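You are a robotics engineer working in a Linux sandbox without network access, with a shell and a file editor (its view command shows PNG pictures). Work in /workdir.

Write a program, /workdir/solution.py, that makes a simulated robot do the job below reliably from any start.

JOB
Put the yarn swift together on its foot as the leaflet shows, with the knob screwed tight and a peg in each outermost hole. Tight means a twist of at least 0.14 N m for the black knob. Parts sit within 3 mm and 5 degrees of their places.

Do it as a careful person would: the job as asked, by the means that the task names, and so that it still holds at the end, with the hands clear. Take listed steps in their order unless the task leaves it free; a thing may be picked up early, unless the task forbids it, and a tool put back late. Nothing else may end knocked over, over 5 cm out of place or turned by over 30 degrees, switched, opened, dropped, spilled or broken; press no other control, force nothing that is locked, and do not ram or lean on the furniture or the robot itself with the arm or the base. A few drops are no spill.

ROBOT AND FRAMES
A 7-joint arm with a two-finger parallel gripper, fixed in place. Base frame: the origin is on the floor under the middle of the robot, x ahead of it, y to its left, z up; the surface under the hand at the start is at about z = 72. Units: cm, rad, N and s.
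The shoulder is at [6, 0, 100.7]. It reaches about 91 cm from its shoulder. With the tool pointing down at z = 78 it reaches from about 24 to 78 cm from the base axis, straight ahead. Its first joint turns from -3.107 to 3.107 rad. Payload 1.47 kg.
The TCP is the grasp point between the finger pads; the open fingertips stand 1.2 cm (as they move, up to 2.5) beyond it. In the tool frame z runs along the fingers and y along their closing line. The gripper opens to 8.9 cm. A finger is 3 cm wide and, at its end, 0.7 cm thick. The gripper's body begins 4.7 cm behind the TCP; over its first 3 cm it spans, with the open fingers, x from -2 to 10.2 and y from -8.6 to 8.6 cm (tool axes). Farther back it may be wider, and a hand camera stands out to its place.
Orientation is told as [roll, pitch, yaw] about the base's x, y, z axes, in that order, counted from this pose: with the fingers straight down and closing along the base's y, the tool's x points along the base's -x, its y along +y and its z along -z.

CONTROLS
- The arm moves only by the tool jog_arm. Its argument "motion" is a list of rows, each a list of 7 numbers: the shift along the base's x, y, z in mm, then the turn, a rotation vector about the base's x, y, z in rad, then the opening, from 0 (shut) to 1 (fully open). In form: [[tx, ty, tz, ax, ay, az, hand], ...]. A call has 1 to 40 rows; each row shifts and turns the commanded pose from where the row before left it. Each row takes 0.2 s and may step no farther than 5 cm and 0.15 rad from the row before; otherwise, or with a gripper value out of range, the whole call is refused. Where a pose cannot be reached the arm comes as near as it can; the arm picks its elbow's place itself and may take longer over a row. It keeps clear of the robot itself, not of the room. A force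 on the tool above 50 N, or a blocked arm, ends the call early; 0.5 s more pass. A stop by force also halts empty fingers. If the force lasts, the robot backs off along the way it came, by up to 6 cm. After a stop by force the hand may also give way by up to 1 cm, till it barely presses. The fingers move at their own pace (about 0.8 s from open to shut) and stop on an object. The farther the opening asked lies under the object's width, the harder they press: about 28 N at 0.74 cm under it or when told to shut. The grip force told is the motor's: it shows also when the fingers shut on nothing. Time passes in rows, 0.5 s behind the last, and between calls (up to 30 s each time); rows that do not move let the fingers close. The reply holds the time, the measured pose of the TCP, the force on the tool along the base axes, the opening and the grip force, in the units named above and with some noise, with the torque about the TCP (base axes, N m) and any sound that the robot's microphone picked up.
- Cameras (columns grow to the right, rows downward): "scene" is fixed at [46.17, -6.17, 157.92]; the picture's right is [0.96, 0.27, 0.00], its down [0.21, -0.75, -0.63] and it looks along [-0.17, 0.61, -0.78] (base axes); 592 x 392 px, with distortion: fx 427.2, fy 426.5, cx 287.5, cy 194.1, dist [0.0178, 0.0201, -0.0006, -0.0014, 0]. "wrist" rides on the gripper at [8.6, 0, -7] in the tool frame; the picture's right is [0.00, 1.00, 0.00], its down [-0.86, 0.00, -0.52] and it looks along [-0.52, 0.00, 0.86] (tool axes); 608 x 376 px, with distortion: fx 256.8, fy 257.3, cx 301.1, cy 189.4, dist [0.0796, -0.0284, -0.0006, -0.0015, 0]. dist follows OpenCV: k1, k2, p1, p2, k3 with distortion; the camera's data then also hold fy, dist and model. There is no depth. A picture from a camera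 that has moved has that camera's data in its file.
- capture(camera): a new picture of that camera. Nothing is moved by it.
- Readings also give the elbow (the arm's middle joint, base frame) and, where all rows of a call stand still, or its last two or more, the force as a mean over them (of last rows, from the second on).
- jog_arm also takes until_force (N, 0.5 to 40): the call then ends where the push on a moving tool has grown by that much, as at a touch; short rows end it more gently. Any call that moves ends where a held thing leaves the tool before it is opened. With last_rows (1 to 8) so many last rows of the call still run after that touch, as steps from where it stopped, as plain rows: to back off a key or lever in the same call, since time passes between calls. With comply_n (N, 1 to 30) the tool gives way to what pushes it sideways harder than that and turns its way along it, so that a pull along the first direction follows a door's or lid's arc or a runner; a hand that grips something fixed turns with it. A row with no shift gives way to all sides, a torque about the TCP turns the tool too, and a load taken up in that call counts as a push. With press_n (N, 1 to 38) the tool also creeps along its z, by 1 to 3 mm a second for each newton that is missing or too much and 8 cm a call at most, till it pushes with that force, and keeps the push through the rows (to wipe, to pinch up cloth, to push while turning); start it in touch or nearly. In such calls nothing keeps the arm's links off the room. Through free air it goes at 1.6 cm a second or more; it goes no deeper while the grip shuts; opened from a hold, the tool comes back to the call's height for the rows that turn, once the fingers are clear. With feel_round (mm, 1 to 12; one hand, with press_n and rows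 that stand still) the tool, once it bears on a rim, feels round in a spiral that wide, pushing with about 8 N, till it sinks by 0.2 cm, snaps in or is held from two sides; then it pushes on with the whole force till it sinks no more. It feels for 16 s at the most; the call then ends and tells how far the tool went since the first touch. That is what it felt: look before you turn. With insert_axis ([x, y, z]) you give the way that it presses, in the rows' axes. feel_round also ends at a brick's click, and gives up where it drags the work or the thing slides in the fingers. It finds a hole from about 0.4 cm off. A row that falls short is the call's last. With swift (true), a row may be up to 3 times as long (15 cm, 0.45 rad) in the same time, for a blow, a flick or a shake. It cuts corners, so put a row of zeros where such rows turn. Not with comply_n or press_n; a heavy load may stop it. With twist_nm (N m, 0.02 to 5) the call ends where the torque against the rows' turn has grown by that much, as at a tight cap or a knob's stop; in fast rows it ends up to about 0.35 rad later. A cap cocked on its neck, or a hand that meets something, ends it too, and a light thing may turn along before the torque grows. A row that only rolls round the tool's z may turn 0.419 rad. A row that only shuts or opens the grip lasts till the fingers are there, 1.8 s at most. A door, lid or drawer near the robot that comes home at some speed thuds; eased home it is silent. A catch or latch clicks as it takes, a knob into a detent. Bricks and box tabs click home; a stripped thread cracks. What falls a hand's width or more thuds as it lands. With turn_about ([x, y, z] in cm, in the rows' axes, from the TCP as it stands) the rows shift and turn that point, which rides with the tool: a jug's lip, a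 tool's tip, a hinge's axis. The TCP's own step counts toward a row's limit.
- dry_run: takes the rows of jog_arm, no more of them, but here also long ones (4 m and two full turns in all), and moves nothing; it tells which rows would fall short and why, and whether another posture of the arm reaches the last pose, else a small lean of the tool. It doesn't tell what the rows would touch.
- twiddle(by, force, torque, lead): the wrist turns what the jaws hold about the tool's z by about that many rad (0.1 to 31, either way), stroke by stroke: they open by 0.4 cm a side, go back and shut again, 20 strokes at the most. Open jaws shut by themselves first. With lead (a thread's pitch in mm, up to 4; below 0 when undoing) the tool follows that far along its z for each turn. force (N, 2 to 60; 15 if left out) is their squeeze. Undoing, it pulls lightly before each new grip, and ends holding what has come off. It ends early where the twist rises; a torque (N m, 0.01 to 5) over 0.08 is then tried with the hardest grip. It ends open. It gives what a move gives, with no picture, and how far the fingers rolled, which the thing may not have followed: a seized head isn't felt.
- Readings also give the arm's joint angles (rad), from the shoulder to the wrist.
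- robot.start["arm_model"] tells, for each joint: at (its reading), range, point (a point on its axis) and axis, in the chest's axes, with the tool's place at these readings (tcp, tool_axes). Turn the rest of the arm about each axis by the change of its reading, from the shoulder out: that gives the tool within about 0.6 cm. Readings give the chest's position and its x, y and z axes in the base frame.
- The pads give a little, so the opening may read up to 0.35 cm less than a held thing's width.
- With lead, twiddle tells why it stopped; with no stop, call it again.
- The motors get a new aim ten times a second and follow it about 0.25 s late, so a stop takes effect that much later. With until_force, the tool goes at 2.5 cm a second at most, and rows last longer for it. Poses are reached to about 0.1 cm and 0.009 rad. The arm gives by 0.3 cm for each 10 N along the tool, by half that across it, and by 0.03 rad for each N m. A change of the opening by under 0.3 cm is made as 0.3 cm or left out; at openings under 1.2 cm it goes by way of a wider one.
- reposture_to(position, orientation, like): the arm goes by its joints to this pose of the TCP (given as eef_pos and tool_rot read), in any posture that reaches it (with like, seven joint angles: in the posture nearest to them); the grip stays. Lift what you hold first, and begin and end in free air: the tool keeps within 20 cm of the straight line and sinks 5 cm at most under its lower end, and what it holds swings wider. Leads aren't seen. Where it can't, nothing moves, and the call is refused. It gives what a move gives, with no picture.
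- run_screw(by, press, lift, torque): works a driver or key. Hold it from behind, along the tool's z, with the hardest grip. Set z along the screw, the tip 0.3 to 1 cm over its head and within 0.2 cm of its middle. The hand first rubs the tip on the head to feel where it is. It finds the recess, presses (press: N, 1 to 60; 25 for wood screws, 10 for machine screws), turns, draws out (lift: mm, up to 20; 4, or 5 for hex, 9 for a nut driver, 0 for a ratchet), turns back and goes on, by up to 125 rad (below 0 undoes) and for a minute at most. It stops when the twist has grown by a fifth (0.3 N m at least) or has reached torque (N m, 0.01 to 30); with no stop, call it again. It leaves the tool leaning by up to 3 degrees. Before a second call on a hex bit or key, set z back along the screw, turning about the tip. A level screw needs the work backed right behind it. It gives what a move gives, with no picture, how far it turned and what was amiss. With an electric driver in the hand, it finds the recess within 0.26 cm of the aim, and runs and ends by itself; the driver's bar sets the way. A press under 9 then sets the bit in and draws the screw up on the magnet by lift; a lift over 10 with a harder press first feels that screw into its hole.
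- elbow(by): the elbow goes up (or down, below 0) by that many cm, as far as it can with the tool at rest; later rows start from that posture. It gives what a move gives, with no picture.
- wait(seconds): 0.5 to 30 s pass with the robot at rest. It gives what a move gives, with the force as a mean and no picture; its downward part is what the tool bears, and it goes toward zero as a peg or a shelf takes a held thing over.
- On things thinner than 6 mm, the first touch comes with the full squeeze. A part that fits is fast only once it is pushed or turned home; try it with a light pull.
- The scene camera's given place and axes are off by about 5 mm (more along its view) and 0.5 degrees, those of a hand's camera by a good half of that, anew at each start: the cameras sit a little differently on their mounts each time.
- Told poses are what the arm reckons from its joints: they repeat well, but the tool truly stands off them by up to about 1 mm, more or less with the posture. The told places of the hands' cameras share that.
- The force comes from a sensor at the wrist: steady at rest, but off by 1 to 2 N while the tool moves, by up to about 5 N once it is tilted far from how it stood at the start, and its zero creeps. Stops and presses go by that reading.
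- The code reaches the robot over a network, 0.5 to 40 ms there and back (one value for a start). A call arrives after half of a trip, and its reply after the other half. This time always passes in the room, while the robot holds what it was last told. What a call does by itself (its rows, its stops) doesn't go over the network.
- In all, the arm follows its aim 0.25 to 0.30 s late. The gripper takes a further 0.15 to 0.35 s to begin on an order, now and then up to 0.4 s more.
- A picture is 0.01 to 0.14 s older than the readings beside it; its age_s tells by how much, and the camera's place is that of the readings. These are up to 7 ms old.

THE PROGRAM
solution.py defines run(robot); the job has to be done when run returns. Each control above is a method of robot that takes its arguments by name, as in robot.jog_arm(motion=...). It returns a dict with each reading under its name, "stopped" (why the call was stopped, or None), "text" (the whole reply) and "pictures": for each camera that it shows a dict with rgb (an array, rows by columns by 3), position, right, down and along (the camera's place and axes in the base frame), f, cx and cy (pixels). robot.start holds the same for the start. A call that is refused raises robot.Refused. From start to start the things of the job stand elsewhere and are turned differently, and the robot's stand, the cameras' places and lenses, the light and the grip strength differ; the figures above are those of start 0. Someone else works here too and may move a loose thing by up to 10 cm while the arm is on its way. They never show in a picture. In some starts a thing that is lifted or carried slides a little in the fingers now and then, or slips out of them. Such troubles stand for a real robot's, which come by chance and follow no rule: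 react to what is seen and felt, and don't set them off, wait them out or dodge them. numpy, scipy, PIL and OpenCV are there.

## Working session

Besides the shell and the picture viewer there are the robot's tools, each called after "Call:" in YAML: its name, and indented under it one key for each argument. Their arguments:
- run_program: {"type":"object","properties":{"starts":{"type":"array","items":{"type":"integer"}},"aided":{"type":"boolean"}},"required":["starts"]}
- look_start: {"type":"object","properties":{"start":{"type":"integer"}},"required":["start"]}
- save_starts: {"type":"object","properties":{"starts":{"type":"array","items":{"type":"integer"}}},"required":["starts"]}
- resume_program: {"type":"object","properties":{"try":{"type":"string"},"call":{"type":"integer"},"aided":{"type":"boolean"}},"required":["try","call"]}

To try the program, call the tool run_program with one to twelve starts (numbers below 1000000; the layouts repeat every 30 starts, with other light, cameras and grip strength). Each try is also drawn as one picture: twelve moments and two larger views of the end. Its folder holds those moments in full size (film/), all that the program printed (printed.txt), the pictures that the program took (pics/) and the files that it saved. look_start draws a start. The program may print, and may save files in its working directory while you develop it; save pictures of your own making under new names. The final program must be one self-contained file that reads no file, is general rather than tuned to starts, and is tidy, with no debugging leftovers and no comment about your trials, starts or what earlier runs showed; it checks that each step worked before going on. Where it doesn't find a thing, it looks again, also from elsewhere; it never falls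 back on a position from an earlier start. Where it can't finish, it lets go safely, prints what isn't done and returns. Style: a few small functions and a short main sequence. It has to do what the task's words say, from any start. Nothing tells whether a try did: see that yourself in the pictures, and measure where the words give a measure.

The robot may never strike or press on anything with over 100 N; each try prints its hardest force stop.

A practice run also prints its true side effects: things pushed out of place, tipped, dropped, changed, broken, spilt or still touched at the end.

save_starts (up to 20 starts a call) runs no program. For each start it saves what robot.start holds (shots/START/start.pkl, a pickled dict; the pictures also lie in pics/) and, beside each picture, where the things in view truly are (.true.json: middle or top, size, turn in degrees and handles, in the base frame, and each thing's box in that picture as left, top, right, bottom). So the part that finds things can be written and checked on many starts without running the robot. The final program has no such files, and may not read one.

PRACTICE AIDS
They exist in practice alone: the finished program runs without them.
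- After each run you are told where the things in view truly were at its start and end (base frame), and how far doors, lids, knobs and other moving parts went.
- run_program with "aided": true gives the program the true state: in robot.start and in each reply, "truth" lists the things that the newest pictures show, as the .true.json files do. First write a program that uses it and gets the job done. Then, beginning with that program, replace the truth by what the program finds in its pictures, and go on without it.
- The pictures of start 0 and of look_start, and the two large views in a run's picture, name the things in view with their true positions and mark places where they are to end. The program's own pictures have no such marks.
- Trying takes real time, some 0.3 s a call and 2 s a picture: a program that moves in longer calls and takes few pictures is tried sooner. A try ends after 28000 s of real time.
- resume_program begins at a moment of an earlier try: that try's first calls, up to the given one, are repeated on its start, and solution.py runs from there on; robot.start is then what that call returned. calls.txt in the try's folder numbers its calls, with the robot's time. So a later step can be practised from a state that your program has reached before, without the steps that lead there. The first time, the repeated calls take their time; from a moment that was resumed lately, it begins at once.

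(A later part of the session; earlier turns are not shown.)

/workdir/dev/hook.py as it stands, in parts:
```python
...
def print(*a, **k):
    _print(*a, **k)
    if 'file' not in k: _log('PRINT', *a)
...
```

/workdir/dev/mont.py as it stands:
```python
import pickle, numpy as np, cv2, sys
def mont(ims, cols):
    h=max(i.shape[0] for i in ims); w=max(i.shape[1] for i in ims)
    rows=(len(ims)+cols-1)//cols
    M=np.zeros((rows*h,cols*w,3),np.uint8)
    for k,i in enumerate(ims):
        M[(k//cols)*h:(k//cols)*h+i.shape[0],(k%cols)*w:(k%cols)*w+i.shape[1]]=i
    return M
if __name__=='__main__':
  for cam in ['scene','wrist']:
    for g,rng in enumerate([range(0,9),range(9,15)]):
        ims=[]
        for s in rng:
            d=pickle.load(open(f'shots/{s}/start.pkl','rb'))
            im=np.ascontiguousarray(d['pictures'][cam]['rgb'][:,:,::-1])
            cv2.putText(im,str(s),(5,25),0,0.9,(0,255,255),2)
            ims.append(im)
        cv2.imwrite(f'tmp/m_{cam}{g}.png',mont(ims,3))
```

```bash
cd /workdir && cat src/g_steps.py
```

```text
# ------------------------------------------------------------------ taking and fitting parts

IN_HAND = {"washer": [0.3, 0.3, 0.3, 0, 0, 0], "knob": [0.3, 0.3, 0.1, 0, 0, 0], "peg": [0.1, 0.05, 0.2, 0.05, 0.05, 0],
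           **dict.fromkeys(ARMS, [0.5, 0.05, 0.4, 0, 0.07, 0.005])}
PEG_AS_GRIPPED = [0.08, 0.06, 0.02, 0.03, 0.03, 0]
# Heights above its seat: where a part meets its mate, and under which it has passed every edge.
ENTRY = {"washer": 3.5, "dark": 3.0, "pale": 2.1, "knob": 1.1, "peg": TENON}
CLEAR = {"washer": 0.8, "dark": 0.6, "pale": 0.5}
PEG_STAGES = (0.55, 0.85, 1.25)
# Offsets to try, with x toward the camera. An arm's place in the fingers is least sure along its length.
RINGS = np.array([radius * heading(a) for radius, count in ((0.0, 2), (0.08, 2), (0.16, 6), (0.32, 12))
                  for a in np.linspace(0, 2 * np.pi, count, endpoint=False)])
SEARCH = {"washer": RINGS, "knob": RINGS[:3], "peg": RINGS, **dict.fromkeys(ARMS, RINGS * (-2, 1, 1))}


def approach(hand, bench, part, seats=None):
    """Measure a loose part from both sides and check it from just above. Returns the grip and that last picture."""
    grip = best_grip(bench, part, seats)[1]
    if grip is None:
        raise Trouble(f"no room to take the {part.kind}")
    views = [look_from(hand, bench, grip.raised(10).nudged([0, side, 0, 0, 0, 0])) for side in (-7, 7)]
    part.pose, share = measure_loose(part.kind, part.pose, views, 0.6)
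    grip = best_grip(bench, part, seats)[1]
    if share < 0.4 or grip is None:
        raise Trouble(f"the {part.kind} is not where it was")
    hand.opening = HOLD[part.kind][2]
    travel(hand, bench, grip.raised(LAST_LOOK))
    view = hand.look()
    if measure(part.kind, part.pose, [view], 0.1 * np.array(ON_TABLE[part.kind]), 0.3)[1] < 0.35:
        raise Trouble(f"the {part.kind} has moved")
    return grip, view


def pick(hand, bench, part, seats=None):
    """Take a loose part and lift it off."""
    if hand.lower(approach(hand, bench, part, seats)[0], force=5.0, step=0.3):
        raise Trouble(f"the fingers met something at the {part.kind}")
    hand.open_to(0.0)
    if abs(hand.width - WIDTH[part.kind]) > 0.35:
        hand.open_to(HOLD[part.kind][2])
        raise Trouble(f"the fingers missed the {part.kind}")
    bench.loose.remove(part)
    hand.load = in_fingers(hand.pose, part)
    hand.as_gripped, hand.taken_from = hand.load.pose, hand.held
    hand.move(hand.pose.raised(3.0), step=1.0)


def upper_side(view, arm):
    """Where the face that belongs on top points, of an arm on its side. The dark arm's notch is in that face."""
    upper_edge = np.array([[[x, ARM_WIDTH / 2, z] for x in np.arange(-3.0, 3.1, 0.4)] for z in (0.45, 1.35)])
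    colours = view.read(view.rgb, view.project(arm.pose.place(upper_edge)))
    wood = np.median(colours[:, [0, 1, 2, -3, -2, -1]], axis=1, keepdims=True)
    cut = np.linalg.norm(colours[:, 6:10] - wood, axis=2).mean(1)
    return arm.pose.axes[:, 2] * (1 if (cut[1] > cut[0]) == (arm.kind == "dark") else -1)


def tip_over(hand, bench, arm):
    """Lay flat an arm that has fallen on its side: roll it over its lower edge, so far that it topples."""
    away = -upper_side(approach(hand, bench, arm)[1], arm)
    edge = flat(at_height(arm.pose.place(ARM_HEIGHT / 2 * UP) + ARM_HEIGHT / 2 * away, TABLE), bearing(away))
    grips = [tool([-ARM_HEIGHT / 2, along, 1.6 + fingertip(ARM_HEIGHT)], side * np.pi / 2)
             for along in (-5, 5, -10, 10, -14, 14) for side in (-1, 1)]
    ways = [[edge.nudged([0, 0, 0.2 * roll, 0, roll, 0]) @ grip for roll in np.linspace(0, 0.8, 5)] for grip in grips]
    way = best_way(bench, hand.opening, bench.obstacles(but=arm), ways)
    travel(hand, bench, way[0].raised(3.0))
    if hand.lower(way[0]):
        raise Trouble(f"the fingers met something at the {arm.kind}")
    hand.open_to(0.0)
    if abs(hand.width - ARM_HEIGHT) < 0.35:
        hand.follow(way, 0.3, until_force=8.0)
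    hand.open_to(hand.width + 0.9)
    hand.move(hand.pose.nudged([0, 0, -3.0, 0, 0, 0]), step=0.3)


def sight_load(hand, view):
    """Measure how the part sits in the fingers, where it may have slid."""
    kind = hand.load.kind
    fits = [measure(kind, guess, [view], IN_HAND[kind], 0.7) for guess in (hand.pose @ hand.as_gripped, hand.held)]
    pose, share = max(fits, key=lambda fit: round(fit[1], 1))
    if share > 0.3:
        hand.load.pose = hand.pose.inverse() @ pose


def held_peg(hand, view):
    """Where the peg in the fingers is: as it was gripped, as it was last seen, or else slid far up."""
    gripped, views = hand.pose @ hand.as_gripped, [view.whole()]
    fits = [measure("peg", gripped, views, IN_HAND["peg"], 0.7)]
    if fits[0][1] < 0.8:
        fits.append(measure("peg", hand.held, views, IN_HAND["peg"], 0.4))
        for x, up in product((-1, 0, 1), range(1, 6)):
            pose, share = measure("peg", gripped.nudged([x, 0, up, 0, 0, 0]), views, IN_HAND["peg"], 0.7)
            fits.append((pose, share - 0.15))
    return max(fits, key=lambda fit: fit[1])[0]


def sight_seat(hand, bench, seat):
    """Hold the load over its seat and measure both in one picture. Returns the seat's place in the room."""
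    travel(hand, bench, (bench.cross @ seat @ hand.load.pose.inverse()).raised(HOVER[hand.load.kind]))
    view = hand.look()
    sight_load(hand, view)
    sight_cross(bench, [view])
    return bench.cross @ seat


def check_peg(hand, view):
    """A peg that has slid in the fingers cannot be aimed, for the camera does not tell how low it hangs."""
    seen = hand.pose.inverse() @ held_peg(hand, view)
    if np.linalg.norm(seen.at - hand.as_gripped.at) > 0.28:
        hand.load.pose = seen
        raise Trouble("the peg has slid in the fingers")


def look_down_hole(hand, bench, seat):
    """A picture from where the held peg hangs over its seat, but does not cover the hole."""
    hover = (seat @ hand.load.pose.inverse()).raised(HOVER["peg"])
    travel(hand, bench, Pose(hover.at - 1.2 * heading(tool_angles(hover)[0]), hover.axes))
    return hand.look()


def centred_on_hole(view, seat):
    hole = centre_hole(view, seat.at + TENON * UP, np.eye(3))
    return Pose(hole - TENON * UP, seat.axes) if apart(hole, seat.at) < 0.5 else seat


def sight_hole(hand, bench, seat):
    """As sight_seat, for a peg. Its arm is measured alone, as the two have play. A shade outward helps the peg in."""
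    view = look_down_hole(hand, bench, bench.cross @ seat)
    check_peg(hand, view)
    pose, share = measure("peg", hand.pose @ hand.as_gripped, [view.whole()], PEG_AS_GRIPPED, 0.4)
    if share > 0.3:
        seen = hand.pose.inverse() @ pose
        hand.load.pose = Pose(seen.at + (hand.as_gripped.at - seen.at) * [0.5, 0, 0.5], seen.axes)
    to_arm = flat(0 * UP, bearing(seat.at))
    arm, share = measure("pale", bench.cross @ to_arm, [view], [0.1, 0.1, 0, 0, 0, 0.2])
    if share > 0.4:
        bench.cross = arm @ to_arm.inverse()
    hole = centred_on_hole(view, bench.cross @ seat)
    return Pose(hole.at + 0.02 * heading(bearing(hole.at - bench.cross.at)), hole.axes)


def let_go(hand):
    """Slacken the grip first, so that the load settles between the pads and does not bounce."""
    opening = HOLD[hand.load.kind][2]
    hand.open_to(hand.width - 0.1)
    hand.open_to(opening)


def sink(hand, goal):
    """Lower the load until it is at goal or gets no farther. Returns how high above goal it stays."""
    height = hand.held.at[2] - goal.at[2]
    for _ in range(4):
        before, touched = height, hand.lower(hand.pose.raised(-height), force=3.0)
        height = hand.held.at[2] - goal.at[2]
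        if not touched or not 0.15 < height < before - 0.15:
            break
    return height


def slip_on(hand, goal):
    """Slide the washer or an arm down the spindle, which has a step in it."""
    kind = hand.load.kind
    for _ in range(3):
        height = sink(hand, goal)
        if not CLEAR[kind] < height < ENTRY[kind] - 0.5:
            return height < CLEAR[kind]
        hand.feel_round(1.5)
    return False


def set_on_thread(hand, goal):
    """Lower the knob over the spindle's tip. Caught on top of that, it stays 4 mm higher."""
    highest = KNOB_ON_THREAD + 0.2 - goal.at[2]
    if sink(hand, goal) > highest:
        hand.feel_round(3.0)
    return sink(hand, goal) < highest and hand.is_held()


def guide_in(hand, goal, hub):
    """Lower a peg in stages, watching its arm. That yields to the least push, and tosses pegs if it springs back."""
    arm, level = flat(hub, bearing(goal.at - hub)), hand.look_past_peg()
    check_peg(hand, level)
    for depth in PEG_STAGES:
        hand.lower(hand.pose.raised(CROSS_TOP - depth - hand.held.at[2]), force=2.5, step=0.08)
        sag = sag_between(level, hand.look_past_peg(), arm)
        if sag > 0.2 and depth < PEG_STAGES[-1]:
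            return False
    if sag > 0.25:
        hand.move(hand.pose.raised(sag), step=0.05)
    return True


def insert(hand, bench, seats):
    """Carry the load to the best of its seats and lower it in, trying round about if it misses."""
    kind, seat = hand.load.kind, best_seat(bench, hand.load, seats)[1]
    for offset in SEARCH[kind]:
        goal = (sight_hole if kind == "peg" else sight_seat)(hand, bench, seat)
        goal.at += flat(0 * UP, tool_angles(hand.pose)[0]).place(offset)
        hand.bring(goal.raised(ENTRY[kind] + 0.4))
        lower_in = {"knob": set_on_thread, "peg": partial(guide_in, hub=bench.cross.at)}.get(kind, slip_on)
        if lower_in(hand, goal):
            let_go(hand)
            return
        hand.move(hand.pose.raised(goal.at[2] + ENTRY[kind] + 0.6 - hand.held.at[2]), step=0.1)
    raise Trouble(f"the {kind} does not find its seat")


def tighten(hand, bench):
    """Screw the knob down from straight above until the twist rises."""
    knob = Part("knob", flat(at_height(bench.cross.at, KNOB_ON_THREAD)))
    grip = grip_at(knob, tool_angles(hand.pose)[0], 0.0)
    hand.move(grip, step=0.5)
    hand.move(grip)
    for _ in range(5):
        hand.order("twiddle", by=15.0, force=15.0, torque=TIGHT, lead=1.25)
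        hand.opening = HOLD["knob"][2]
        if hand.width < WIDTH["knob"] - 0.7:
            raise Trouble("the knob is not on the spindle")
        if "torque asked" in (hand.reading["stopped"] or ""):
            return
    raise Stuck("the knob does not come tight")


def is_filled(bench, hole):
    return any(apart(hole, peg.pose.at) < 1 for peg in of_kind(bench.fitted, "peg"))


def next_hole(bench):
    """An empty outermost hole: opposite a lone peg, so that the cross stays level, and the one by the block last."""
    holes = PLACES["peg"]
    last = np.argmin(apart(bench.cross.place(holes), np.mean(bench.sockets, axis=0)))
    filled = [is_filled(bench, hole) for hole in holes]
    empty = [k for k in (last + np.array([1, 3, 2, 0])) % 4 if not filled[k]]
    return holes[max(empty, key=lambda k: filled[(k + 2) % 4])]


def fit(hand, bench, kind):
    """Take a part of a kind and set it in; or else make one ready to be taken."""
    ready = [part for part in of_kind(bench.loose, kind) if not part.pose.is_fallen]
    hemmed_in = [peg for peg in of_kind(bench.loose, kind) if ready and is_hemmed_in(bench, peg)]
    if hemmed_in:
        return rake_out(hand, bench, hemmed_in[0], max(ready, key=lambda part: best_grip(bench, part)[0]))
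    first = ready[0] if ready else max(of_kind(bench.loose, kind), key=lambda part: best_grip(bench, part)[0])
    if (kind == "knob" or kind == "peg" and not ready) and uncover(hand, bench, first):
        return
    if not ready:
        return (stand_up if kind == "peg" else tip_over)(hand, bench, first)
    seats = seats_at(kind, next_hole(bench) if kind == "peg" else PLACES[kind][0])
    pick(hand, bench, max(ready, key=lambda part: best_grip(bench, part, seats)[0]), seats)
    insert(hand, bench, seats)
    if kind == "knob":
        tighten(hand, bench)


def cross_merit(bench, angle, wanted):
    """How well a cross at this angle keeps clear of pegs and loose arms and lets the hand get at a wanted part."""
    both = [Part(kind, seats_at(kind, 0 * UP)[0]) for kind in ARMS]
    trial = replace(bench, cross=flat(bench.cross.at, angle), fitted=both + of_kind(bench.fitted, "knob", "peg"),
                    loose=of_kind(bench.loose, "peg", "knob"))
    arms = np.vstack([arm.bulk(trial.cross) for arm in both])
    to_pegs = min([gaps(arms, peg.bulk())[0].min() for peg in upright(bench.loose)], default=9.0)
    dark = both[0].bulk(trial.cross)
    to_pale = min([gaps(dark, pale.bulk())[0].min() for pale in of_kind(bench.loose, "pale")], default=9.0)
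    farther = apart(trial.cross.place(hole_points("cross")), SHOULDER).max() - apart(bench.foot.at, SHOULDER)
    to_wanted = min(best_grip(trial, wanted)[0] / 0.7, gaps(arms, wanted.bulk())[0].min() / 2) if wanted else 1.0
    return min(to_pegs / 3, to_pale / 1.5, to_wanted, 1.0) + 0.01 * to_pegs - 0.02 * (farther - 12)


def best_cross(bench, knob):
    return max((cross_merit(bench, angle, knob), angle) for angle in np.radians(np.arange(0, 180, 7.5)))


def swing_cross(hand, bench, angle):
    """Turn the cross, which spins freely, with an arm between the open fingers; best with one that bears no peg."""
    hand.opening = HOLD["pale"][2]
    hub = bench.cross.raised(0.5 + fingertip(hand.opening)).at

    def arc(hole, radius, flip):
        play = np.sign(angle - bench.cross.angle) * (hand.opening - ARM_WIDTH) / 2 / radius
        angles = bearing(hole) + np.linspace(bench.cross.angle, angle + play, 8)
        return [tool(hub + radius * heading(a), a + flip) for a in angles]

    bare = [arc(hole, HOLES[-2], flip) for hole in PLACES["peg"] for flip in (0, np.pi) if not is_filled(bench, hole)]
    near_hub = [arc(hole, HOLES[-3], np.pi) for hole in PLACES["peg"]]
    way = best_way(bench, hand.opening, replace(bench, fitted=[]).obstacles(), bare, near_hub)
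    travel(hand, bench, way[0].raised(3.0))
    if hand.lower(way[0]) or hand.follow(way, 0.3, until_force=5.0):
        raise Trouble("the cross does not turn")
    bench.cross = flat(bench.cross.at, angle)


def uncover(hand, bench, part):
    """Swing the cross if it keeps the hand from a part, but past no standing peg. Returns whether it was swung."""
    now = bench.cross.angle
    angles = [now]
    if cross_merit(bench, now, part) < 0.5:
        for side in (-1, 1):
            angles += takewhile(lambda a: cross_merit(bench, a, None) > 0.4, now + side * np.radians(range(10, 91, 5)))
    best = max(angles, key=lambda a: cross_merit(bench, a, part) - 0.1 * abs(a - now) - 0.2 * (a != now))
    if best != now:
        swing_cross(hand, bench, best)
    return best != now


def free_spot(bench, size, distances):
    """The middle of a patch of bare table of this radius, at one of the distances from the foot, between the arms."""
    spots = [at_height(bench.cross.place(distance * heading(angle)), TABLE) for distance in distances
             for angle in np.radians([a + b for a in (45, 135, 225, 315) for b in (-12, 0, 12)])]
    disc = np.array([size * share * heading(angle) for share in (0.33, 0.67, 1.0) for angle in SPINS[::3]])

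    def merit(spot):
        table, seen = np.sum([view.sample(["table"], spot + disc) for view in bench.views], axis=0)
        room = gaps(Part("knob", flat(spot)).bulk(), bench.obstacles())[0].min()
        to_leaflet = -bench.leaflet.local(spot)[0] - size
        bare = table.sum() / max(seen.sum(), 1)
        return 10 * bare + 0.3 * min(room, to_leaflet - 1.5, size + 0.5) - 0.02 * apart(spot, SHOULDER)

    return max(spots, key=merit)


def put_in_block(hand, bench, socket):
    for _ in range(3):
        view = look_down_hole(hand, bench, socket)
        hand.load.pose = hand.pose.inverse() @ held_peg(hand, view)
        hole = centred_on_hole(view, socket)
        hand.bring(hole.raised(TENON + 0.8))
        if sink(hand, hole) > 0.5:
            hand.feel_round(3.0)
        if hand.held.at[2] < hole.at[2] + 0.5:
            return


def put_down(hand, bench, spot):
    """Set the load down at a pose."""
    if hand.load.kind == "peg" and not spot.is_fallen:
        put_in_block(hand, bench, spot)
    else:
        travel(hand, bench, (spot @ hand.load.pose.inverse()).raised(3.0))
        sink(hand, spot)
    let_go(hand)


def stand_up(hand, bench, peg):
    """Put a fallen peg back into the block. If the grip is unfit for that, lay it where there is more room."""
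    pick(hand, bench, peg)
    grip, spot = hand.load.pose.inverse(), free_spot(bench, 8.0, range(22, 29, 2))
    as_it_lay = flat(at_height(peg.pose.place(PEG_LENGTH / 2 * UP), TABLE)).inverse() @ hand.taken_from
    stood = [Part("peg", flat(socket, spin)) for socket in bench.sockets for spin in SPINS]
    laid = [Part("peg", flat(spot, spin) @ as_it_lay) for spin in SPINS]
    standing = [[peg.pose @ grip, peg.pose.raised(HOVER["peg"]) @ grip] for peg in stood if not bench.covers(peg)]
    lying = [[peg.pose @ grip, grip_at(peg, *slant)] for peg in laid if not bench.covers(peg) for slant in slants(peg)]
    put_down(hand, bench, best_way(bench, HOLD["peg"][2], bench.obstacles(), standing, lying)[0] @ hand.load.pose)


def is_hemmed_in(bench, peg):
    """Whether a peg lies so near the foot that the hand has no room for it, however the cross stands."""
    return peg.pose.is_fallen and max(apart(peg.pose.place([0 * UP, PEG_LENGTH * UP]), bench.foot.at)) < 15.0


def rake_out(hand, bench, peg, rake):
    """Roll a fallen peg away from the foot with the tip of another."""
    away = np.cross(UP, peg.pose.axes[:, 2])
    away *= np.sign(away @ (peg.pose.at - bench.foot.at))
    behind = [Part("peg", flat(at_height(peg.pose.place(along * UP) - 1.5 * away, TABLE + 0.3)))
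              for along in (5.0, 0.6, PEG_HEAD)]
    start = max(behind, key=lambda tip: min(apart(tip.pose.at, bench.foot.at), 6.9)
                + 0.01 * cross_merit(bench, bench.cross.angle, tip))
    if uncover(hand, bench, start):
        return
    pick(hand, bench, rake)
    stroke, grip = 15.0 - (start.pose.at - bench.foot.at) @ away, hand.load.pose.inverse()
    ways = [[flat(start.pose.at + length * away, spin) @ grip for length in (0, stroke, stroke - 2)] for spin in SPINS]
    way = best_way(bench, HOLD["peg"][2], replace(bench, fitted=of_kind(bench.fitted, "knob", "peg")).obstacles(), ways)
    travel(hand, bench, way[0].raised(8.0))
    if not hand.lower(way[0], force=2.5):
        hand.follow(way, 0.3, until_force=3.0)


def move_aside(hand, bench, part):
    pick(hand, bench, part)
    put_down(hand, bench, Pose(free_spot(bench, 4.5, range(11, 20, 2)), hand.held.axes))


def free_hand(hand, bench):
    """Put back what the hand still holds, or else lower it until it bears on something; then draw the hand up."""
    with suppress(Trouble):
        if hand.load:
            put_down(hand, bench, hand.taken_from)
    with suppress(Trouble):
        if hand.load:
            sink(hand, flat(at_height(hand.held.at, TABLE)))
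            let_go(hand)
    hand.follow([hand.pose.raised(4.0)], step=1.0)


def attempt(step, hand, bench, what):
    """Run a step, and leave the hand empty and clear whatever comes of it."""
    try:
        step(hand, bench, what)
    except Trouble as trouble:
        print(f"{trouble}; looking again")
    finally:
        free_hand(hand, bench)


def lay_out_cross(hand, bench):
    """Choose how the cross is to stand; move the knob aside if it would be in the way."""
    best_merit, best_angle = best_cross(bench, None)
    for _ in range(3):
        knob = of_kind(bench.loose, "knob")[0]
        merit, angle = best_cross(bench, knob)
        if merit > min(0.8, best_merit - 0.1):
            break
        bench.cross = flat(bench.cross.at, best_angle)
        attempt(move_aside, hand, bench, knob)
        survey(hand, bench)
    bench.cross = flat(bench.cross.at, angle)


def fit_all(hand, bench, kind):
    """Fit the parts of a kind until the pictures show them seated."""
    for _ in range(4 * KIT[kind] + 4):
        attempt(fit, hand, bench, kind)
        survey(hand, bench, kind)
        if len(of_kind(bench.fitted, kind)) == KIT[kind]:
            return
    raise Stuck(f"the {kind} does not go into its place")


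def run(robot):
    hand, to_fit = Hand(robot), list(KIT)
    try:
        bench = get_bearings(hand)
        survey(hand, bench)
        for kind in KIT:
            if kind == "dark":
                lay_out_cross(hand, bench)
            fit_all(hand, bench, kind)
            to_fit.remove(kind)
        print("The swift is put together.")
    except (Stuck, Trouble) as cause:
        print(f"Not done: {', '.join(to_fit)} ({cause})")
```

```bash
cd /workdir && ls runs | tail -30; ls runs/099_start76; cat tmp/drop3.py; cat dev/hook.py; cat dev/q.sh; grep -n "" runs/099_start76/log.txt | tail -60 | cut -c1-260
```

```text
093_start22
093_start23
093_start24
094_start20
095_start20
096_start20
097_start18
097_start20
098_start45
098_start46
098_start47
098_start48
098_start49
098_start50
098_start51
098_start52
098_start53
098_start54
099_start306
099_start309
099_start75
099_start76
099_start77
099_start78
099_start79
099_start80
099_start81
099_start82
099_start83
099_start84
calls.txt
film
film.png
log.txt
pics
pics.pkl
printed.txt
solution.py
state_dark.pkl
state_drop.pkl
state_knob.pkl
state_pale.pkl
state_peg.pkl
state_washer.pkl
_ins = insert
def insert(hand, bench, seats):
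    if hand.load.kind == 'peg':
        rng = _S.setdefault('rng', np.random.default_rng(int(abs(hand.mount[0]) * 1e6)))
        _S.setdefault('k', rng.integers(1, 5)); _S['pegs'] = _S.get('pegs', 0) + 1
        if _S['pegs'] == _S['k']:
            goal = (bench.cross @ best_seat(bench, hand.load, seats)[1] @ hand.load.pose.inverse()).raised(4)
            got = []; hand.move = lambda *c, **k: got.extend(c); travel(hand, bench, goal); del hand.move
            poses = [hand.pose]
            for c in got: poses += between(poses[-1], c, 1.0)
            n = min(int(2 + rng.uniform(0, 1) ** 1.5 * 16), len(poses) - 4)
            hand.follow([p for p in got[:1] if poses[n].at[2] > p.at[2] - .1] + [poses[n]], 3.5)
            hand.opening, hand.load = 2.8, None
            hand.follow([poses[n + 3]], 0.6); _log('DROPPED', _S['n'], n); hand.order('wait', seconds=2.0); raise Trouble('let go on purpose')
    _ins(hand, bench, seats)
_wrap('rake_out', None)


# ---- practice only: logging
import pickle as _pk, time as _tm, traceback as _tb
Pose.tilt = property(lambda s: np.arccos(np.clip(s.axes[2, 2], -1, 1)))
_LOG = open('log.txt', 'w'); _PICS = []; _S = {'truth': {}, 'n': 0}
np.set_printoptions(suppress=True, linewidth=220, precision=2)
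def _log(*a): print(*a, file=_LOG, flush=True)
class _Rec:
    def __init__(s, r): s.r = r; s.start = r.start; s.Refused = r.Refused; s.last = r.start
    def __getattr__(s, name):
        def call(**k):
            r = getattr(s.r, name)(**k); _S['n'] += 1
            if name == 'capture':
                p = r['pictures'][k['camera']]; h = _S.get('hand')
                _PICS.append(dict(pic={**p, 'rgb': cv2.imencode('.png', p['rgb'])[1]}, reading={a: b for a, b in s.last.items() if a not in ('pictures', 'text')}, truth=r.get('truth'), n=_S['n'], mount=h.mount.copy(),
                                  load=None if h.load is None else (h.load.kind, h.load.pose.at.copy(), h.load.pose.axes.copy())))
                _S['truth'] = r.get('truth') or []
                _log(f"  [{_S['n']}] pic {len(_PICS) - 1}", s.last['eef_pos'], s.last['tool_rot'])
            else:
                s.last = r; extra = [l for l in r['text'].split('\n') if l.startswith('heard')]
                if r['stopped'] or extra or name != 'jog_arm' or k.get('until_force') or k.get('press_n'):
                    _log(f"  [{_S['n']}] {name} t={r['clock']}", r['eef_pos'], 'F', r['contact_force'], 'w', r['gripper_width'], (r['stopped'] or '').replace('the force on the tool changed by as much as was asked', 'TOUCH').split('; the commanded')[0][:110], extra or '', r.get('fingers rolled', ''), r.get('the tool went since the first touch', ''))
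            return r
        return call
_NAME = {'washer': 'brass washer', 'knob': 'black knob', 'dark': 'dark swift arm', 'pale': 'pale swift arm', 'peg': 'swift peg', 'cross': 'dark swift arm'}
_MID = {'washer': .25, 'knob': 1.0, 'dark': .9, 'pale': .9, 'peg': 5.0, 'cross': .9}
def _vs(kind, pose):
    T = [t for t in _S['truth'] if t['name'] == _NAME.get(kind) and 'yaw' in t]
    if not T: return ''
    c = pose.place([0, 0, _MID[kind]]); t = min(T, key=lambda t: np.linalg.norm(c - t['centre']))
    a = '' if kind in SHAPE else f" dyaw {np.degrees(wrapped(pose.angle - np.radians(t['yaw'] + 90), np.pi)):.1f}"
    return f"| err {c - t['centre']}{a} truetilt {t['tilt']}"
def _wrap(name, show):
    f = globals()[name]
    def g(*a, **k):
        if show is None: _log(name, *[x for x in a if isinstance(x, str)], *[x.kind for x in a if isinstance(x, Part)])
        r = f(*a, **k)
        if show and not (name == 'measure' and _S.get('quiet')): _log('   ', name, show(r, *a, **k))
        return r
    globals()[name] = g
_wrap('measure', lambda r, kind, pose, views, *a: f"{kind} {r[0].at} ang {np.degrees(r[0].angle):.1f} tilt {np.degrees(r[0].tilt):.1f} moved {r[0].at - pose.at} share {r[1]:.2f} views {len(views)} {_vs(kind, r[0])}")
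_wrap('calibrate', lambda r, *a: r)
_wrap('best_cross', lambda r, *a: np.round(r, 2))
_wrap('find_cross', lambda r, *a: np.degrees(r))
_wrap('is_seated', lambda r, b, p: f'{r} {p.kind}')
for _n in ('survey', 'tip_over', 'stand_up', 'pick', 'insert', 'tighten', 'put_down'): _wrap(_n, None)
_sight = sight
def sight(kind, *a):
    _S['quiet'] = True; r = _sight(kind, *a); _S['quiet'] = False
    _log('    sight', kind, *[f"{p.pose.at} {_vs(kind, p.pose)[5:].split('truetilt')[0]};" for p in r]); return r
_init = Hand.__init__
def _hinit(s, r): _init(s, r); _S['hand'] = s
Hand.__init__ = _hinit
_lg = let_go
def let_go(hand): _log('    let_go', hand.load.kind, hand.held.at, 'F', hand.reading['contact_force']); _lg(hand)
_di = guide_in
def guide_in(hand, goal, hub):
    look = hand.look_past_peg
    def spy():
        v = look(); T = [t for t in _S['truth'] if 'yaw' in t]
        _log('      peg at', hand.held.at - goal.at, 'face', round(np.degrees(wrapped(tool_angles(hand.pose)[0] - bearing(goal.at - hub)))), 'arms', [t['foot_top_z'] for t in T if 'arm' in t['name']], 'pegs', [(t['centre'][2], t['tilt']) for t in T if t['name'] == 'swift peg' and t['centre'][2] != 77.5]); return v
    hand.look_past_peg = spy; r = _di(hand, goal, hub); del hand.look_past_peg; _log('    drop_in', r); return r
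_wrap('sag_between', lambda r, *a: f'{r:.2f}')
_wrap('centred_on_hole', lambda r, view, seat: f'{r.at} shift {r.at - seat.at} {r is seat}')
_wrap('sight_hole', lambda r, hand, bench, seat: f"{r.at} shift {r.at - (bench.cross @ seat).at}")
_wrap('sight_seat', lambda r, hand, bench, seat: f"{r.at} shift {r.at - (bench.cross @ seat).at}")
_fa = fit_all
def fit_all(hand, bench, kind): _pk.dump((hand.mount, _dump(bench)), open(f"state_{kind}.pkl", 'wb')); _log('STATE', kind, _S['n']); _fa(hand, bench, kind)
def _dump(b): d = lambda p: (p.at, p.axes); return d(b.foot), d(b.cross), d(b.leaflet), [(p.kind, d(p.pose)) for p in b.loose], [(p.kind, d(p.pose)) for p in b.fitted]
def _load(robot, path):
    hand = Hand(robot); hand.mount, s = _pk.load(open(path, 'rb'))
    b = Bench(*[Pose(*x) for x in s[:3]], *[[Part(k, Pose(*x)) for k, x in l if k != 'block'] for l in s[3:]]); b.sockets = [p.pose.at for p in upright(b.loose)]
    return hand, b
_run = run; _print = print
def print(*a, **k):
    _print(*a, **k)
    if 'file' not in k: _log('PRINT', *a)
def run(robot):
    t0 = _tm.time()
    try: _run(_Rec(robot))
    except Exception: _log(_tb.format_exc()); raise
    finally:
        _pk.dump(_PICS, open('pics.pkl', 'wb')); _log('real', round(_tm.time() - t0), 'cpu', round(_tm.process_time()), 'calls', _S['n'], 'pics', len(_PICS))
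_wrap('swing_cross', lambda r, hand, bench, angle: np.degrees(angle))
#!/bin/bash
grep 'PRINT\|^stand_up\|^rake\|swing_cross\|thud\|drop_in False\|sight peg\|TOUCH\|Error\|DROPPED' /workdir/runs/$1/log.txt | sed 's/stopped in row [0-9]*: //; s/  */ /g; s/jog_arm //; s/\] \[[^]]*\] ;/]/g' | uniq | cut -c1-110 | tail -${2:-40}
194:    find_cross [173.]
195:    measure foot [34.21 44.12 72.  ] ang 0.0 tilt 0.0 moved [ 0.01 -0.05  0.  ] share 0.55 views 3 
196:    measure cross [34.21 44.13 77.7 ] ang 173.3 tilt 0.0 moved [0.   0.01 0.  ] share 0.79 views 3 | err [-0.09 -0.07  0.  ] truetilt 0
197:    measure peg [17.75 45.93 78.09] ang 173.3 tilt 0.6 moved [-0.37 -0.08  0.09] share 0.11 views 3 | err [-23.21   0.66  10.19] truetilt 90
198:    is_seated False peg
199:    measure peg [32.04 27.96 78.17] ang 173.3 tilt 0.5 moved [-0.28 -0.08  0.17] share 0.10 views 3 | err [ -8.92 -17.33  10.27] truetilt 90
200:    is_seated False peg
201:    measure peg [50.3  42.75 78.07] ang 173.3 tilt 0.8 moved [-0.    0.5   0.07] share 0.08 views 3 | err [-7.82 -0.41  5.57] truetilt 0
202:    is_seated False peg
203:    measure peg [36.55 59.79 77.51] ang 173.3 tilt 0.7 moved [ 0.45 -0.43 -0.49] share 0.24 views 3 | err [-8.6  11.03  9.61] truetilt 90
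204:    is_seated False peg
205:    sight peg [42.26 44.54 72.99]  [-0.14 -0.05  0.05] ; [41.1  40.27 72.89]  [-0.11 -0.03 -0.01] ;
206:  [186] pic 51 [13.96, 41.63, 95.04] [-0.003, 0.005, -0.077]
207:  [189] pic 52 [31.36, 46.45, 105.92] [0.002, 0.115, -1.653]
208:  [192] pic 53 [51.91, 39.8, 94.93] [0.0, 0.002, 3.061]
209:    find_cross [173.]
210:    measure foot [34.22 44.14 72.  ] ang 0.0 tilt 0.0 moved [ 0.02 -0.03  0.  ] share 0.56 views 3 
211:    measure cross [34.25 44.15 77.7 ] ang 172.9 tilt 0.0 moved [0.03 0.01 0.  ] share 0.68 views 3 | err [-0.05 -0.05  0.  ] truetilt 0
212:    measure peg [18.41 45.83 78.22] ang 172.9 tilt 0.3 moved [ 0.24 -0.33  0.22] share 0.12 views 3 | err [-22.6    0.55  10.32] truetilt 90
213:    is_seated False peg
214:    measure peg [32.04 27.99 78.04] ang 172.9 tilt 0.6 moved [-0.21 -0.08  0.04] share 0.10 views 3 | err [ -8.9  -17.29  10.14] truetilt 90
215:    is_seated False peg
216:    measure peg [50.53 41.84 77.85] ang 172.9 tilt 0.7 moved [ 0.21 -0.31 -0.15] share 0.11 views 3 | err [-7.57 -1.2   5.35] truetilt 0
217:    is_seated False peg
218:    measure peg [36.51 60.4  78.01] ang 172.9 tilt 0.4 moved [0.26 0.17 0.01] share 0.11 views 3 | err [-8.62 11.58 10.11] truetilt 90
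219:    is_seated False peg
220:    sight peg [42.28 44.54 72.92]  [-0.11 -0.05  0.01] ; [41.07 40.31 72.95]  [-0.12  0.01  0.02] ; [57.99 43.05 72.5 ]  [-0.11 -0.05  0.  ] ;
221:  [196] pic 54 [26.96, 59.73, 94.99] [-0.002, -0.002, -1.475]
222:  [199] pic 55 [35.99, 47.34, 106.01] [-0.002, 0.12, -3.049]
223:  [202] pic 56 [32.93, 25.95, 94.96] [0.002, -0.003, 1.665]
224:    find_cross [172.]
225:    measure foot [34.2  44.17 72.  ] ang 0.0 tilt 0.0 moved [ 0. -0.  0.] share 0.50 views 3 
226:    measure cross [34.25 44.15 77.7 ] ang 173.5 tilt 0.0 moved [ 0.05 -0.02  0.  ] share 0.71 views 3 | err [-0.05 -0.05  0.  ] truetilt 0
227:    measure peg [18.12 46.03 78.48] ang 173.5 tilt 0.2 moved [-0.03  0.04  0.48] share 0.11 views 3 | err [-22.86   0.74  10.58] truetilt 90
228:    is_seated False peg
229:    measure peg [32.4  28.08 78.32] ang 173.5 tilt 0.3 moved [-0.    0.03  0.32] share 0.06 views 3 | err [ -8.58 -17.23  10.42] truetilt 90
230:    is_seated False peg
231:    measure peg [50.51 42.62 77.87] ang 173.5 tilt 0.6 moved [ 0.16  0.32 -0.13] share 0.11 views 3 | err [-7.62 -0.53  5.37] truetilt 0
232:    is_seated False peg
233:    measure peg [36.41 60.15 77.7 ] ang 173.5 tilt 0.7 moved [ 0.32 -0.09 -0.3 ] share 0.13 views 3 | err [-8.75 11.36  9.8 ] truetilt 90
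234:    is_seated False peg
235:    sight peg [42.28 44.54 72.95]  [-0.11 -0.06  0.01] ; [41.12 40.29 72.89]  [-0.07 -0.02 -0.01] ;
236:  [206] pic 57 [13.72, 43.98, 106.0] [0.002, 0.0, -0.192]
237:  [208] pic 58 [31.64, 46.71, 105.97] [-0.004, 0.122, -1.754]
238:  [210] pic 59 [51.26, 37.87, 106.02] [0.005, 0.002, 2.952]
239:    find_cross [173.]
240:    measure foot [34.21 44.14 72.  ] ang 0.0 tilt 0.0 moved [ 0.02 -0.04  0.  ] share 0.56 views 3 
241:    measure cross [34.22 44.16 77.7 ] ang 173.0 tilt 0.0 moved [0.01 0.02 0.  ] share 0.76 views 3 | err [-0.08 -0.04  0.  ] truetilt 0
242:    measure peg [17.85 45.83 78.06] ang 173.0 tilt 0.5 moved [-0.3  -0.31  0.06] share 0.12 views 3 | err [-23.14   0.57  10.16] truetilt 90
243:    is_seated False peg
244:    measure peg [31.97 28.37 77.9 ] ang 173.0 tilt 0.4 moved [-0.27  0.29 -0.1 ] share 0.06 views 3 | err [ -9.01 -16.95  10.  ] truetilt 90
245:    is_seated False peg
246:    measure peg [50.44 42.29 78.64] ang 173.0 tilt 0.4 moved [0.14 0.12 0.64] share 0.10 views 3 | err [-7.68 -0.84  6.14] truetilt 0
247:    is_seated False peg
248:    measure peg [36.51 60.36 78.12] ang 173.0 tilt 0.5 moved [0.29 0.13 0.12] share 0.12 views 3 | err [-8.63 11.54 10.22] truetilt 90
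249:    is_seated False peg
250:    sight peg [42.25 44.55 72.99]  [-0.15 -0.04  0.06] ; [57.95 43.06 72.5 ]  [-0.15 -0.04  0.  ] ; [41.07 40.29 73.02]  [-0.13 -0.01  0.07] ;
251:STUCK not found: peg
252:PRINT Not done: peg (stop)
253:real 484 cpu 43 calls 210 pics 60
```

```bash
cd /workdir && sed -n 150,193p runs/099_start76/log.txt | cut -c1-240; sed -n 160,180p runs/099_start76/calls.txt | cut -c1-200; ls runs/099_start76/film runs/099_start76/pics | head -90 | tr '\n' ' '; cat dev/lib.py
```

```text
    measure peg [54.46 32.64 72.5 ] ang 0.0 tilt 0.0 moved [0.06 0.02 0.  ] share 0.78 views 2 | err [-0.04 -0.06  0.  ] truetilt 0
  [143] pic 39 [54.43, 32.54, 87.03] [0.0, 0.099, -1.569]
    measure peg [54.48 32.65 72.5 ] ang 0.0 tilt 0.0 moved [0.02 0.01 0.  ] share 0.96 views 1 | err [-0.02 -0.05  0.  ] truetilt 0
  [144] jog_arm t=471.2 [54.45, 32.57, 82.6] F [0.0, 0.7, 0.0] w 2.81    
insert
  [148] pic 40 [34.72, 60.45, 92.13] [0.0, 0.101, 3.025]
    measure peg [34.75 60.03 82.08] ang 173.3 tilt 2.6 moved [-0.04 -0.41  0.06] share 0.95 views 1 | err [-0.13 -0.04 -0.02] truetilt 3
PRINT the peg has slid in the fingers; looking again
put_down
  [150] pic 41 [54.49, 31.32, 86.53] [-0.045, 0.1, -1.583]
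    measure peg [54.57 31.35 76.68] ang -90.4 tilt 0.9 moved [ 0.53 -0.04  0.25] share 0.98 views 1 | err [-0.1  -0.06 -0.02] truetilt 1
    centred_on_hole [54.49 32.66 72.5 ] shift [0.02 0.02 0.  ] False
  [153] jog_arm t=492.5 [54.54, 32.71, 82.35] F [-0.1, 0.8, -0.2] w 1.68    
    let_go peg [54.47 32.7  72.5 ] F [-0.1, 0.8, -0.2]
survey peg
  [159] pic 42 [17.25, 55.32, 105.88] [0.002, 0.002, -0.771]
  [161] pic 43 [33.46, 47.74, 106.06] [0.002, 0.115, -2.349]
  [163] pic 44 [44.97, 29.36, 106.09] [-0.002, 0.004, 2.358]
    find_cross [172.]
    measure foot [34.22 44.14 72.  ] ang 0.0 tilt 0.0 moved [ 0.02 -0.03  0.  ] share 0.60 views 3 
    measure cross [34.21 44.13 77.7 ] ang 173.3 tilt 0.0 moved [-0.01 -0.01  0.  ] share 0.82 views 3 | err [-0.09 -0.07  0.  ] truetilt 0
    measure peg [17.74 45.92 78.25] ang 173.3 tilt 0.4 moved [-0.39 -0.11  0.25] share 0.08 views 3 | err [-34.03  10.52   5.75] truetilt 0
    is_seated False peg
    measure peg [32.04 28.15 78.33] ang 173.3 tilt 0.5 moved [-0.28  0.11  0.33] share 0.10 views 3 | err [-19.71  -7.27   5.83] truetilt 0
    is_seated False peg
    measure peg [50.38 42.71 78.02] ang 173.3 tilt 0.9 moved [0.08 0.47 0.02] share 0.17 views 3 | err [-4.15  4.54  5.52] truetilt 0
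    is_seated False peg
    measure peg [36.51 59.8  77.58] ang 173.3 tilt 0.5 moved [ 0.4  -0.42 -0.42] share 0.23 views 3 | err [-18.01  21.74   5.08] truetilt 0
    is_seated False peg
    sight peg [51.73 35.32 72.5 ]  [-0.07 -0.08  0.  ] ; [54.37 38.03 72.5 ]  [-0.13 -0.07  0.  ] ; [57.09 35.37 72.5 ]  [-0.11 -0.03  0.  ] ; [54.42 32.68 72.5 ]  [-0.08 -0.12  0.  ] ;
pick peg
  [165] pic 45 [51.6, 42.28, 92.56] [0.002, 0.1, 3.14]
  [167] pic 46 [51.64, 28.37, 92.65] [0.002, 0.1, 3.14]
    measure peg [51.75 35.35 72.5 ] ang 0.0 tilt 0.0 moved [0.02 0.03 0.  ] share 0.87 views 2 | err [-0.05 -0.05  0.  ] truetilt 0
  [169] pic 47 [51.65, 35.35, 87.05] [0.002, 0.099, -3.137]
    measure peg [51.74 35.36 72.5 ] ang 0.0 tilt 0.0 moved [-0.01  0.01  0.  ] share 0.96 views 1 | err [-0.06 -0.04  0.  ] truetilt 0
  [170] jog_arm t=528.6 [51.68, 35.36, 82.6] F [0.3, 0.4, -0.3] w 2.76    
DROPPED 174 5
  [175] wait t=537.6 [51.19, 36.19, 92.01] F [0.3, 0.6, -0.4] w 2.76  ['heard: thud']  
PRINT let go on purpose; looking again
survey peg
  [179] pic 48 [17.18, 55.34, 106.04] [0.002, -0.004, -0.775]
  [181] pic 49 [33.46, 47.62, 106.03] [0.0, 0.119, -2.349]
  [183] pic 50 [44.84, 29.4, 106.03] [-0.004, 0.0, 2.363]
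160 507.1 s jog_arm
161 507.2 s capture
162 510.9 s jog_arm
163 511.0 s capture
164 518.1 s jog_arm
165 518.1 s capture
166 520.7 s jog_arm
167 520.7 s capture
168 524.2 s jog_arm
169 524.2 s capture
170 528.6 s jog_arm
171 530.2 s jog_arm
172 531.9 s jog_arm
173 533.3 s jog_arm
174 535.0 s jog_arm
175 537.6 s wait
176 539.5 s jog_arm
177 541.1 s jog_arm
178 546.0 s jog_arm
179 546.0 s capture
180 549.8 s jog_arm
runs/099_start76/film: 00_0s.png 01_20s.png 02_57s.png 03_76s.png 04_95s.png 05_133s.png 06_173s.png 07_218s.png 08_260s.png 09_436s.png 10_540s.png 11_626s.png  runs/099_start76/pics: 000_scene.json 000_scene.png 000_wrist.json 000_wrist.png 004_wrist.json 004_wrist.png 006_wrist.json 006_wrist.png 009_wrist.json 009_wrist.png 012_wrist.json 012_wrist.png 014_wrist.json 014_wrist.png 017_wrist.json 017_wrist.png 020_wrist.json 020_wrist.png 023_wrist.json 023_wrist.png 025_wrist.json 025_wrist.png 028_wrist.json 028_wrist.png 030_wrist.json 030_wrist.png 033_wrist.json 033_wrist.png 040_wrist.json 040_wrist.png 057_wrist.json 057_wrist.png 059_wrist.json 059_wrist.png 062_wrist.json 062_wrist.png 065_wrist.json 065_wrist.png 067_wrist.json 067_wrist.png 069_wrist.json 069_wrist.png 075_wrist.json 075_wrist.png 089_wrist.json 089_wrist.png 091_wrist.json 091_wrist.png 093_wrist.json 093_wrist.png 096_wrist.json 096_wrist.png 098_wrist.json 098_wrist.png 100_wrist.json 100_wrist.png 106_wrist.json 106_wrist.png 121_wrist.json 121_wrist.png 123_wrist.json 123_wrist.png 125_wrist.json 125_wrist.png 128_wrist.json 128_wrist.png 130_wrist.json 130_wrist.png 132_wrist.json 132_wrist.png 138_wrist.json 138_wrist.png 163_wrist.json 163_wrist.png 165_wrist.json import glob, pickle, time, sys
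exec(''.join(open(f).read() for f in sorted(glob.glob('/workdir/src/*.py'))))
sys.path.insert(0,'/workdir/dev')
from mont import mont
np.set_printoptions(suppress=True,linewidth=220,precision=2)
def tool_of(l): return Pose(np.array(l['eef_pos']),Rotation.from_euler('xyz',l['tool_rot']).as_matrix()@np.diag([-1.,1,-1]))
def mkview(r,l,mount=np.zeros(6),leaf=None):
    v=View(r['pictures']['wrist'],mount)
    for b in finger_boxes(l['gripper_width']): v.hide(tool_of(l).place(list(product(*b))))
    if leaf is not None: v.hide(leaflet_corners(leaf))
    return v
def rundir(a): return sorted(glob.glob(f'/workdir/runs/{a}*'))[-1] if not a.startswith('runs') else a
def pics(run):
    P=pickle.load(open(rundir(run)+'/pics.pkl','rb'))
    for p in P: p['pic']['rgb']=cv2.imdecode(p['pic']['rgb'],1)
    return P
def pv(p,leaf=None): return mkview({'pictures':{'wrist':p['pic']}},p['reading'],p['mount'],leaf)
def held(p): return tool_of(p['reading'])@Pose(*p['load'][1:])
def bgr(p,name='',draw=None):
    im=np.ascontiguousarray(p['pic']['rgb'][:,:,::-1])
    if draw: draw(im)
    im=np.ascontiguousarray(im[::-1,::-1]); cv2.putText(im,str(name),(5,366),0,0.6,(0,255,255),1); return im
Pose.tilt = property(lambda s: np.arccos(np.clip(s.axes[2, 2], -1, 1)))
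```

View /workdir/runs/099_start76/film.png

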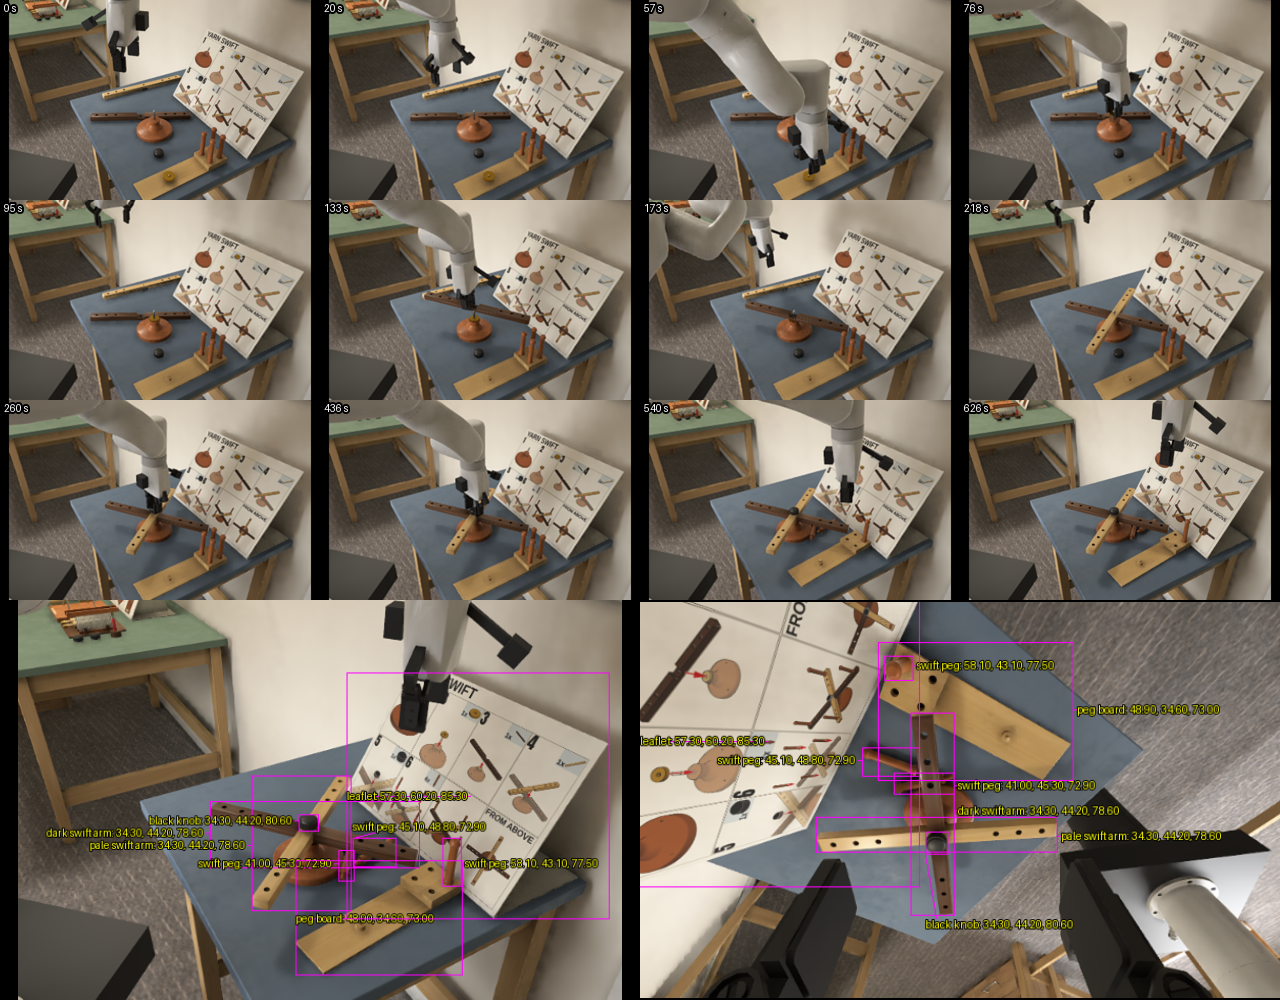

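```bash
cd /workdir && cat > solution.py <<'EOF'
def run(robot):
    r = robot.capture(camera="wrist")
    for t in r["truth"]:
        if 'peg' in t['name']: print(t['name'], t.get('centre'), t.get('tilt'))
    r = robot.capture(camera="scene")
    for t in r["truth"]:
        if 'peg' in t['name']: print(t['name'], t.get('centre'), t.get('tilt'))
EOF
```

```text
(no output)
```

Call:
resume_program:
  try: "099_start76"
  call: 173
  aided: true

```text
start 76: the program ran to its end; ended at 533 s after 2 calls; force stops 0; side effects: sw peg3 is still touched; picture: runs/100_start76/film.png
truly, at the start (base frame, cm): brass washer middle [44.1, 24.6, 73.4], turned -44.0 degrees; dark swift arm middle [27.4, 50.1, 72.9], turned 107.0 degrees; pale swift arm middle [22.0, 71.2, 72.9], turned -48.0 degrees; swift peg middle [57.2, 35.4, 77.5], turned -44.0 degrees; swift peg middle [54.5, 38.1, 77.5], turned -44.0 degrees; swift peg middle [54.5, 32.7, 77.5], turned -44.0 degrees; swift peg middle [51.8, 35.3, 77.5], turned -44.0 degrees; black knob middle [38.9, 33.1, 73.0], turned -61.0 degrees; peg board middle [47.2, 27.9, 73.0], turned -44.0 degrees; leaflet middle [57.3, 60.2, 85.3], turned -45.0 degrees
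truly, at the end (base frame, cm): dark swift arm middle [34.3, 44.2, 78.6], turned 83.0 degrees; pale swift arm middle [34.3, 44.2, 78.6], turned -6.0 degrees; swift peg middle [57.2, 35.4, 77.5], turned -44.0 degrees; swift peg middle [54.5, 38.1, 77.5], turned -44.0 degrees; swift peg middle [54.5, 32.8, 77.5], turned -44.0 degrees; swift peg middle [51.8, 35.4, 85.2], turned -44.0 degrees; black knob middle [34.3, 44.2, 80.6], turned -19.0 degrees; peg board middle [47.2, 27.9, 73.0], turned -44.0 degrees; leaflet middle [57.3, 60.2, 85.3], turned -45.0 degrees
swift peg [57.2, 35.4, 77.5] 0
swift peg [54.5, 38.1, 77.5] 0
swift peg [54.5, 32.8, 77.5] 0
swift peg [51.8, 35.4, 85.2] 0
peg board [47.2, 27.9, 73.0] 0
swift peg [57.2, 35.4, 77.5] 0
swift peg [54.5, 38.1, 77.5] 0
swift peg [54.5, 32.8, 77.5] 0
swift peg [51.8, 35.4, 85.2] 0
peg board [47.2, 27.9, 73.0] 0
```

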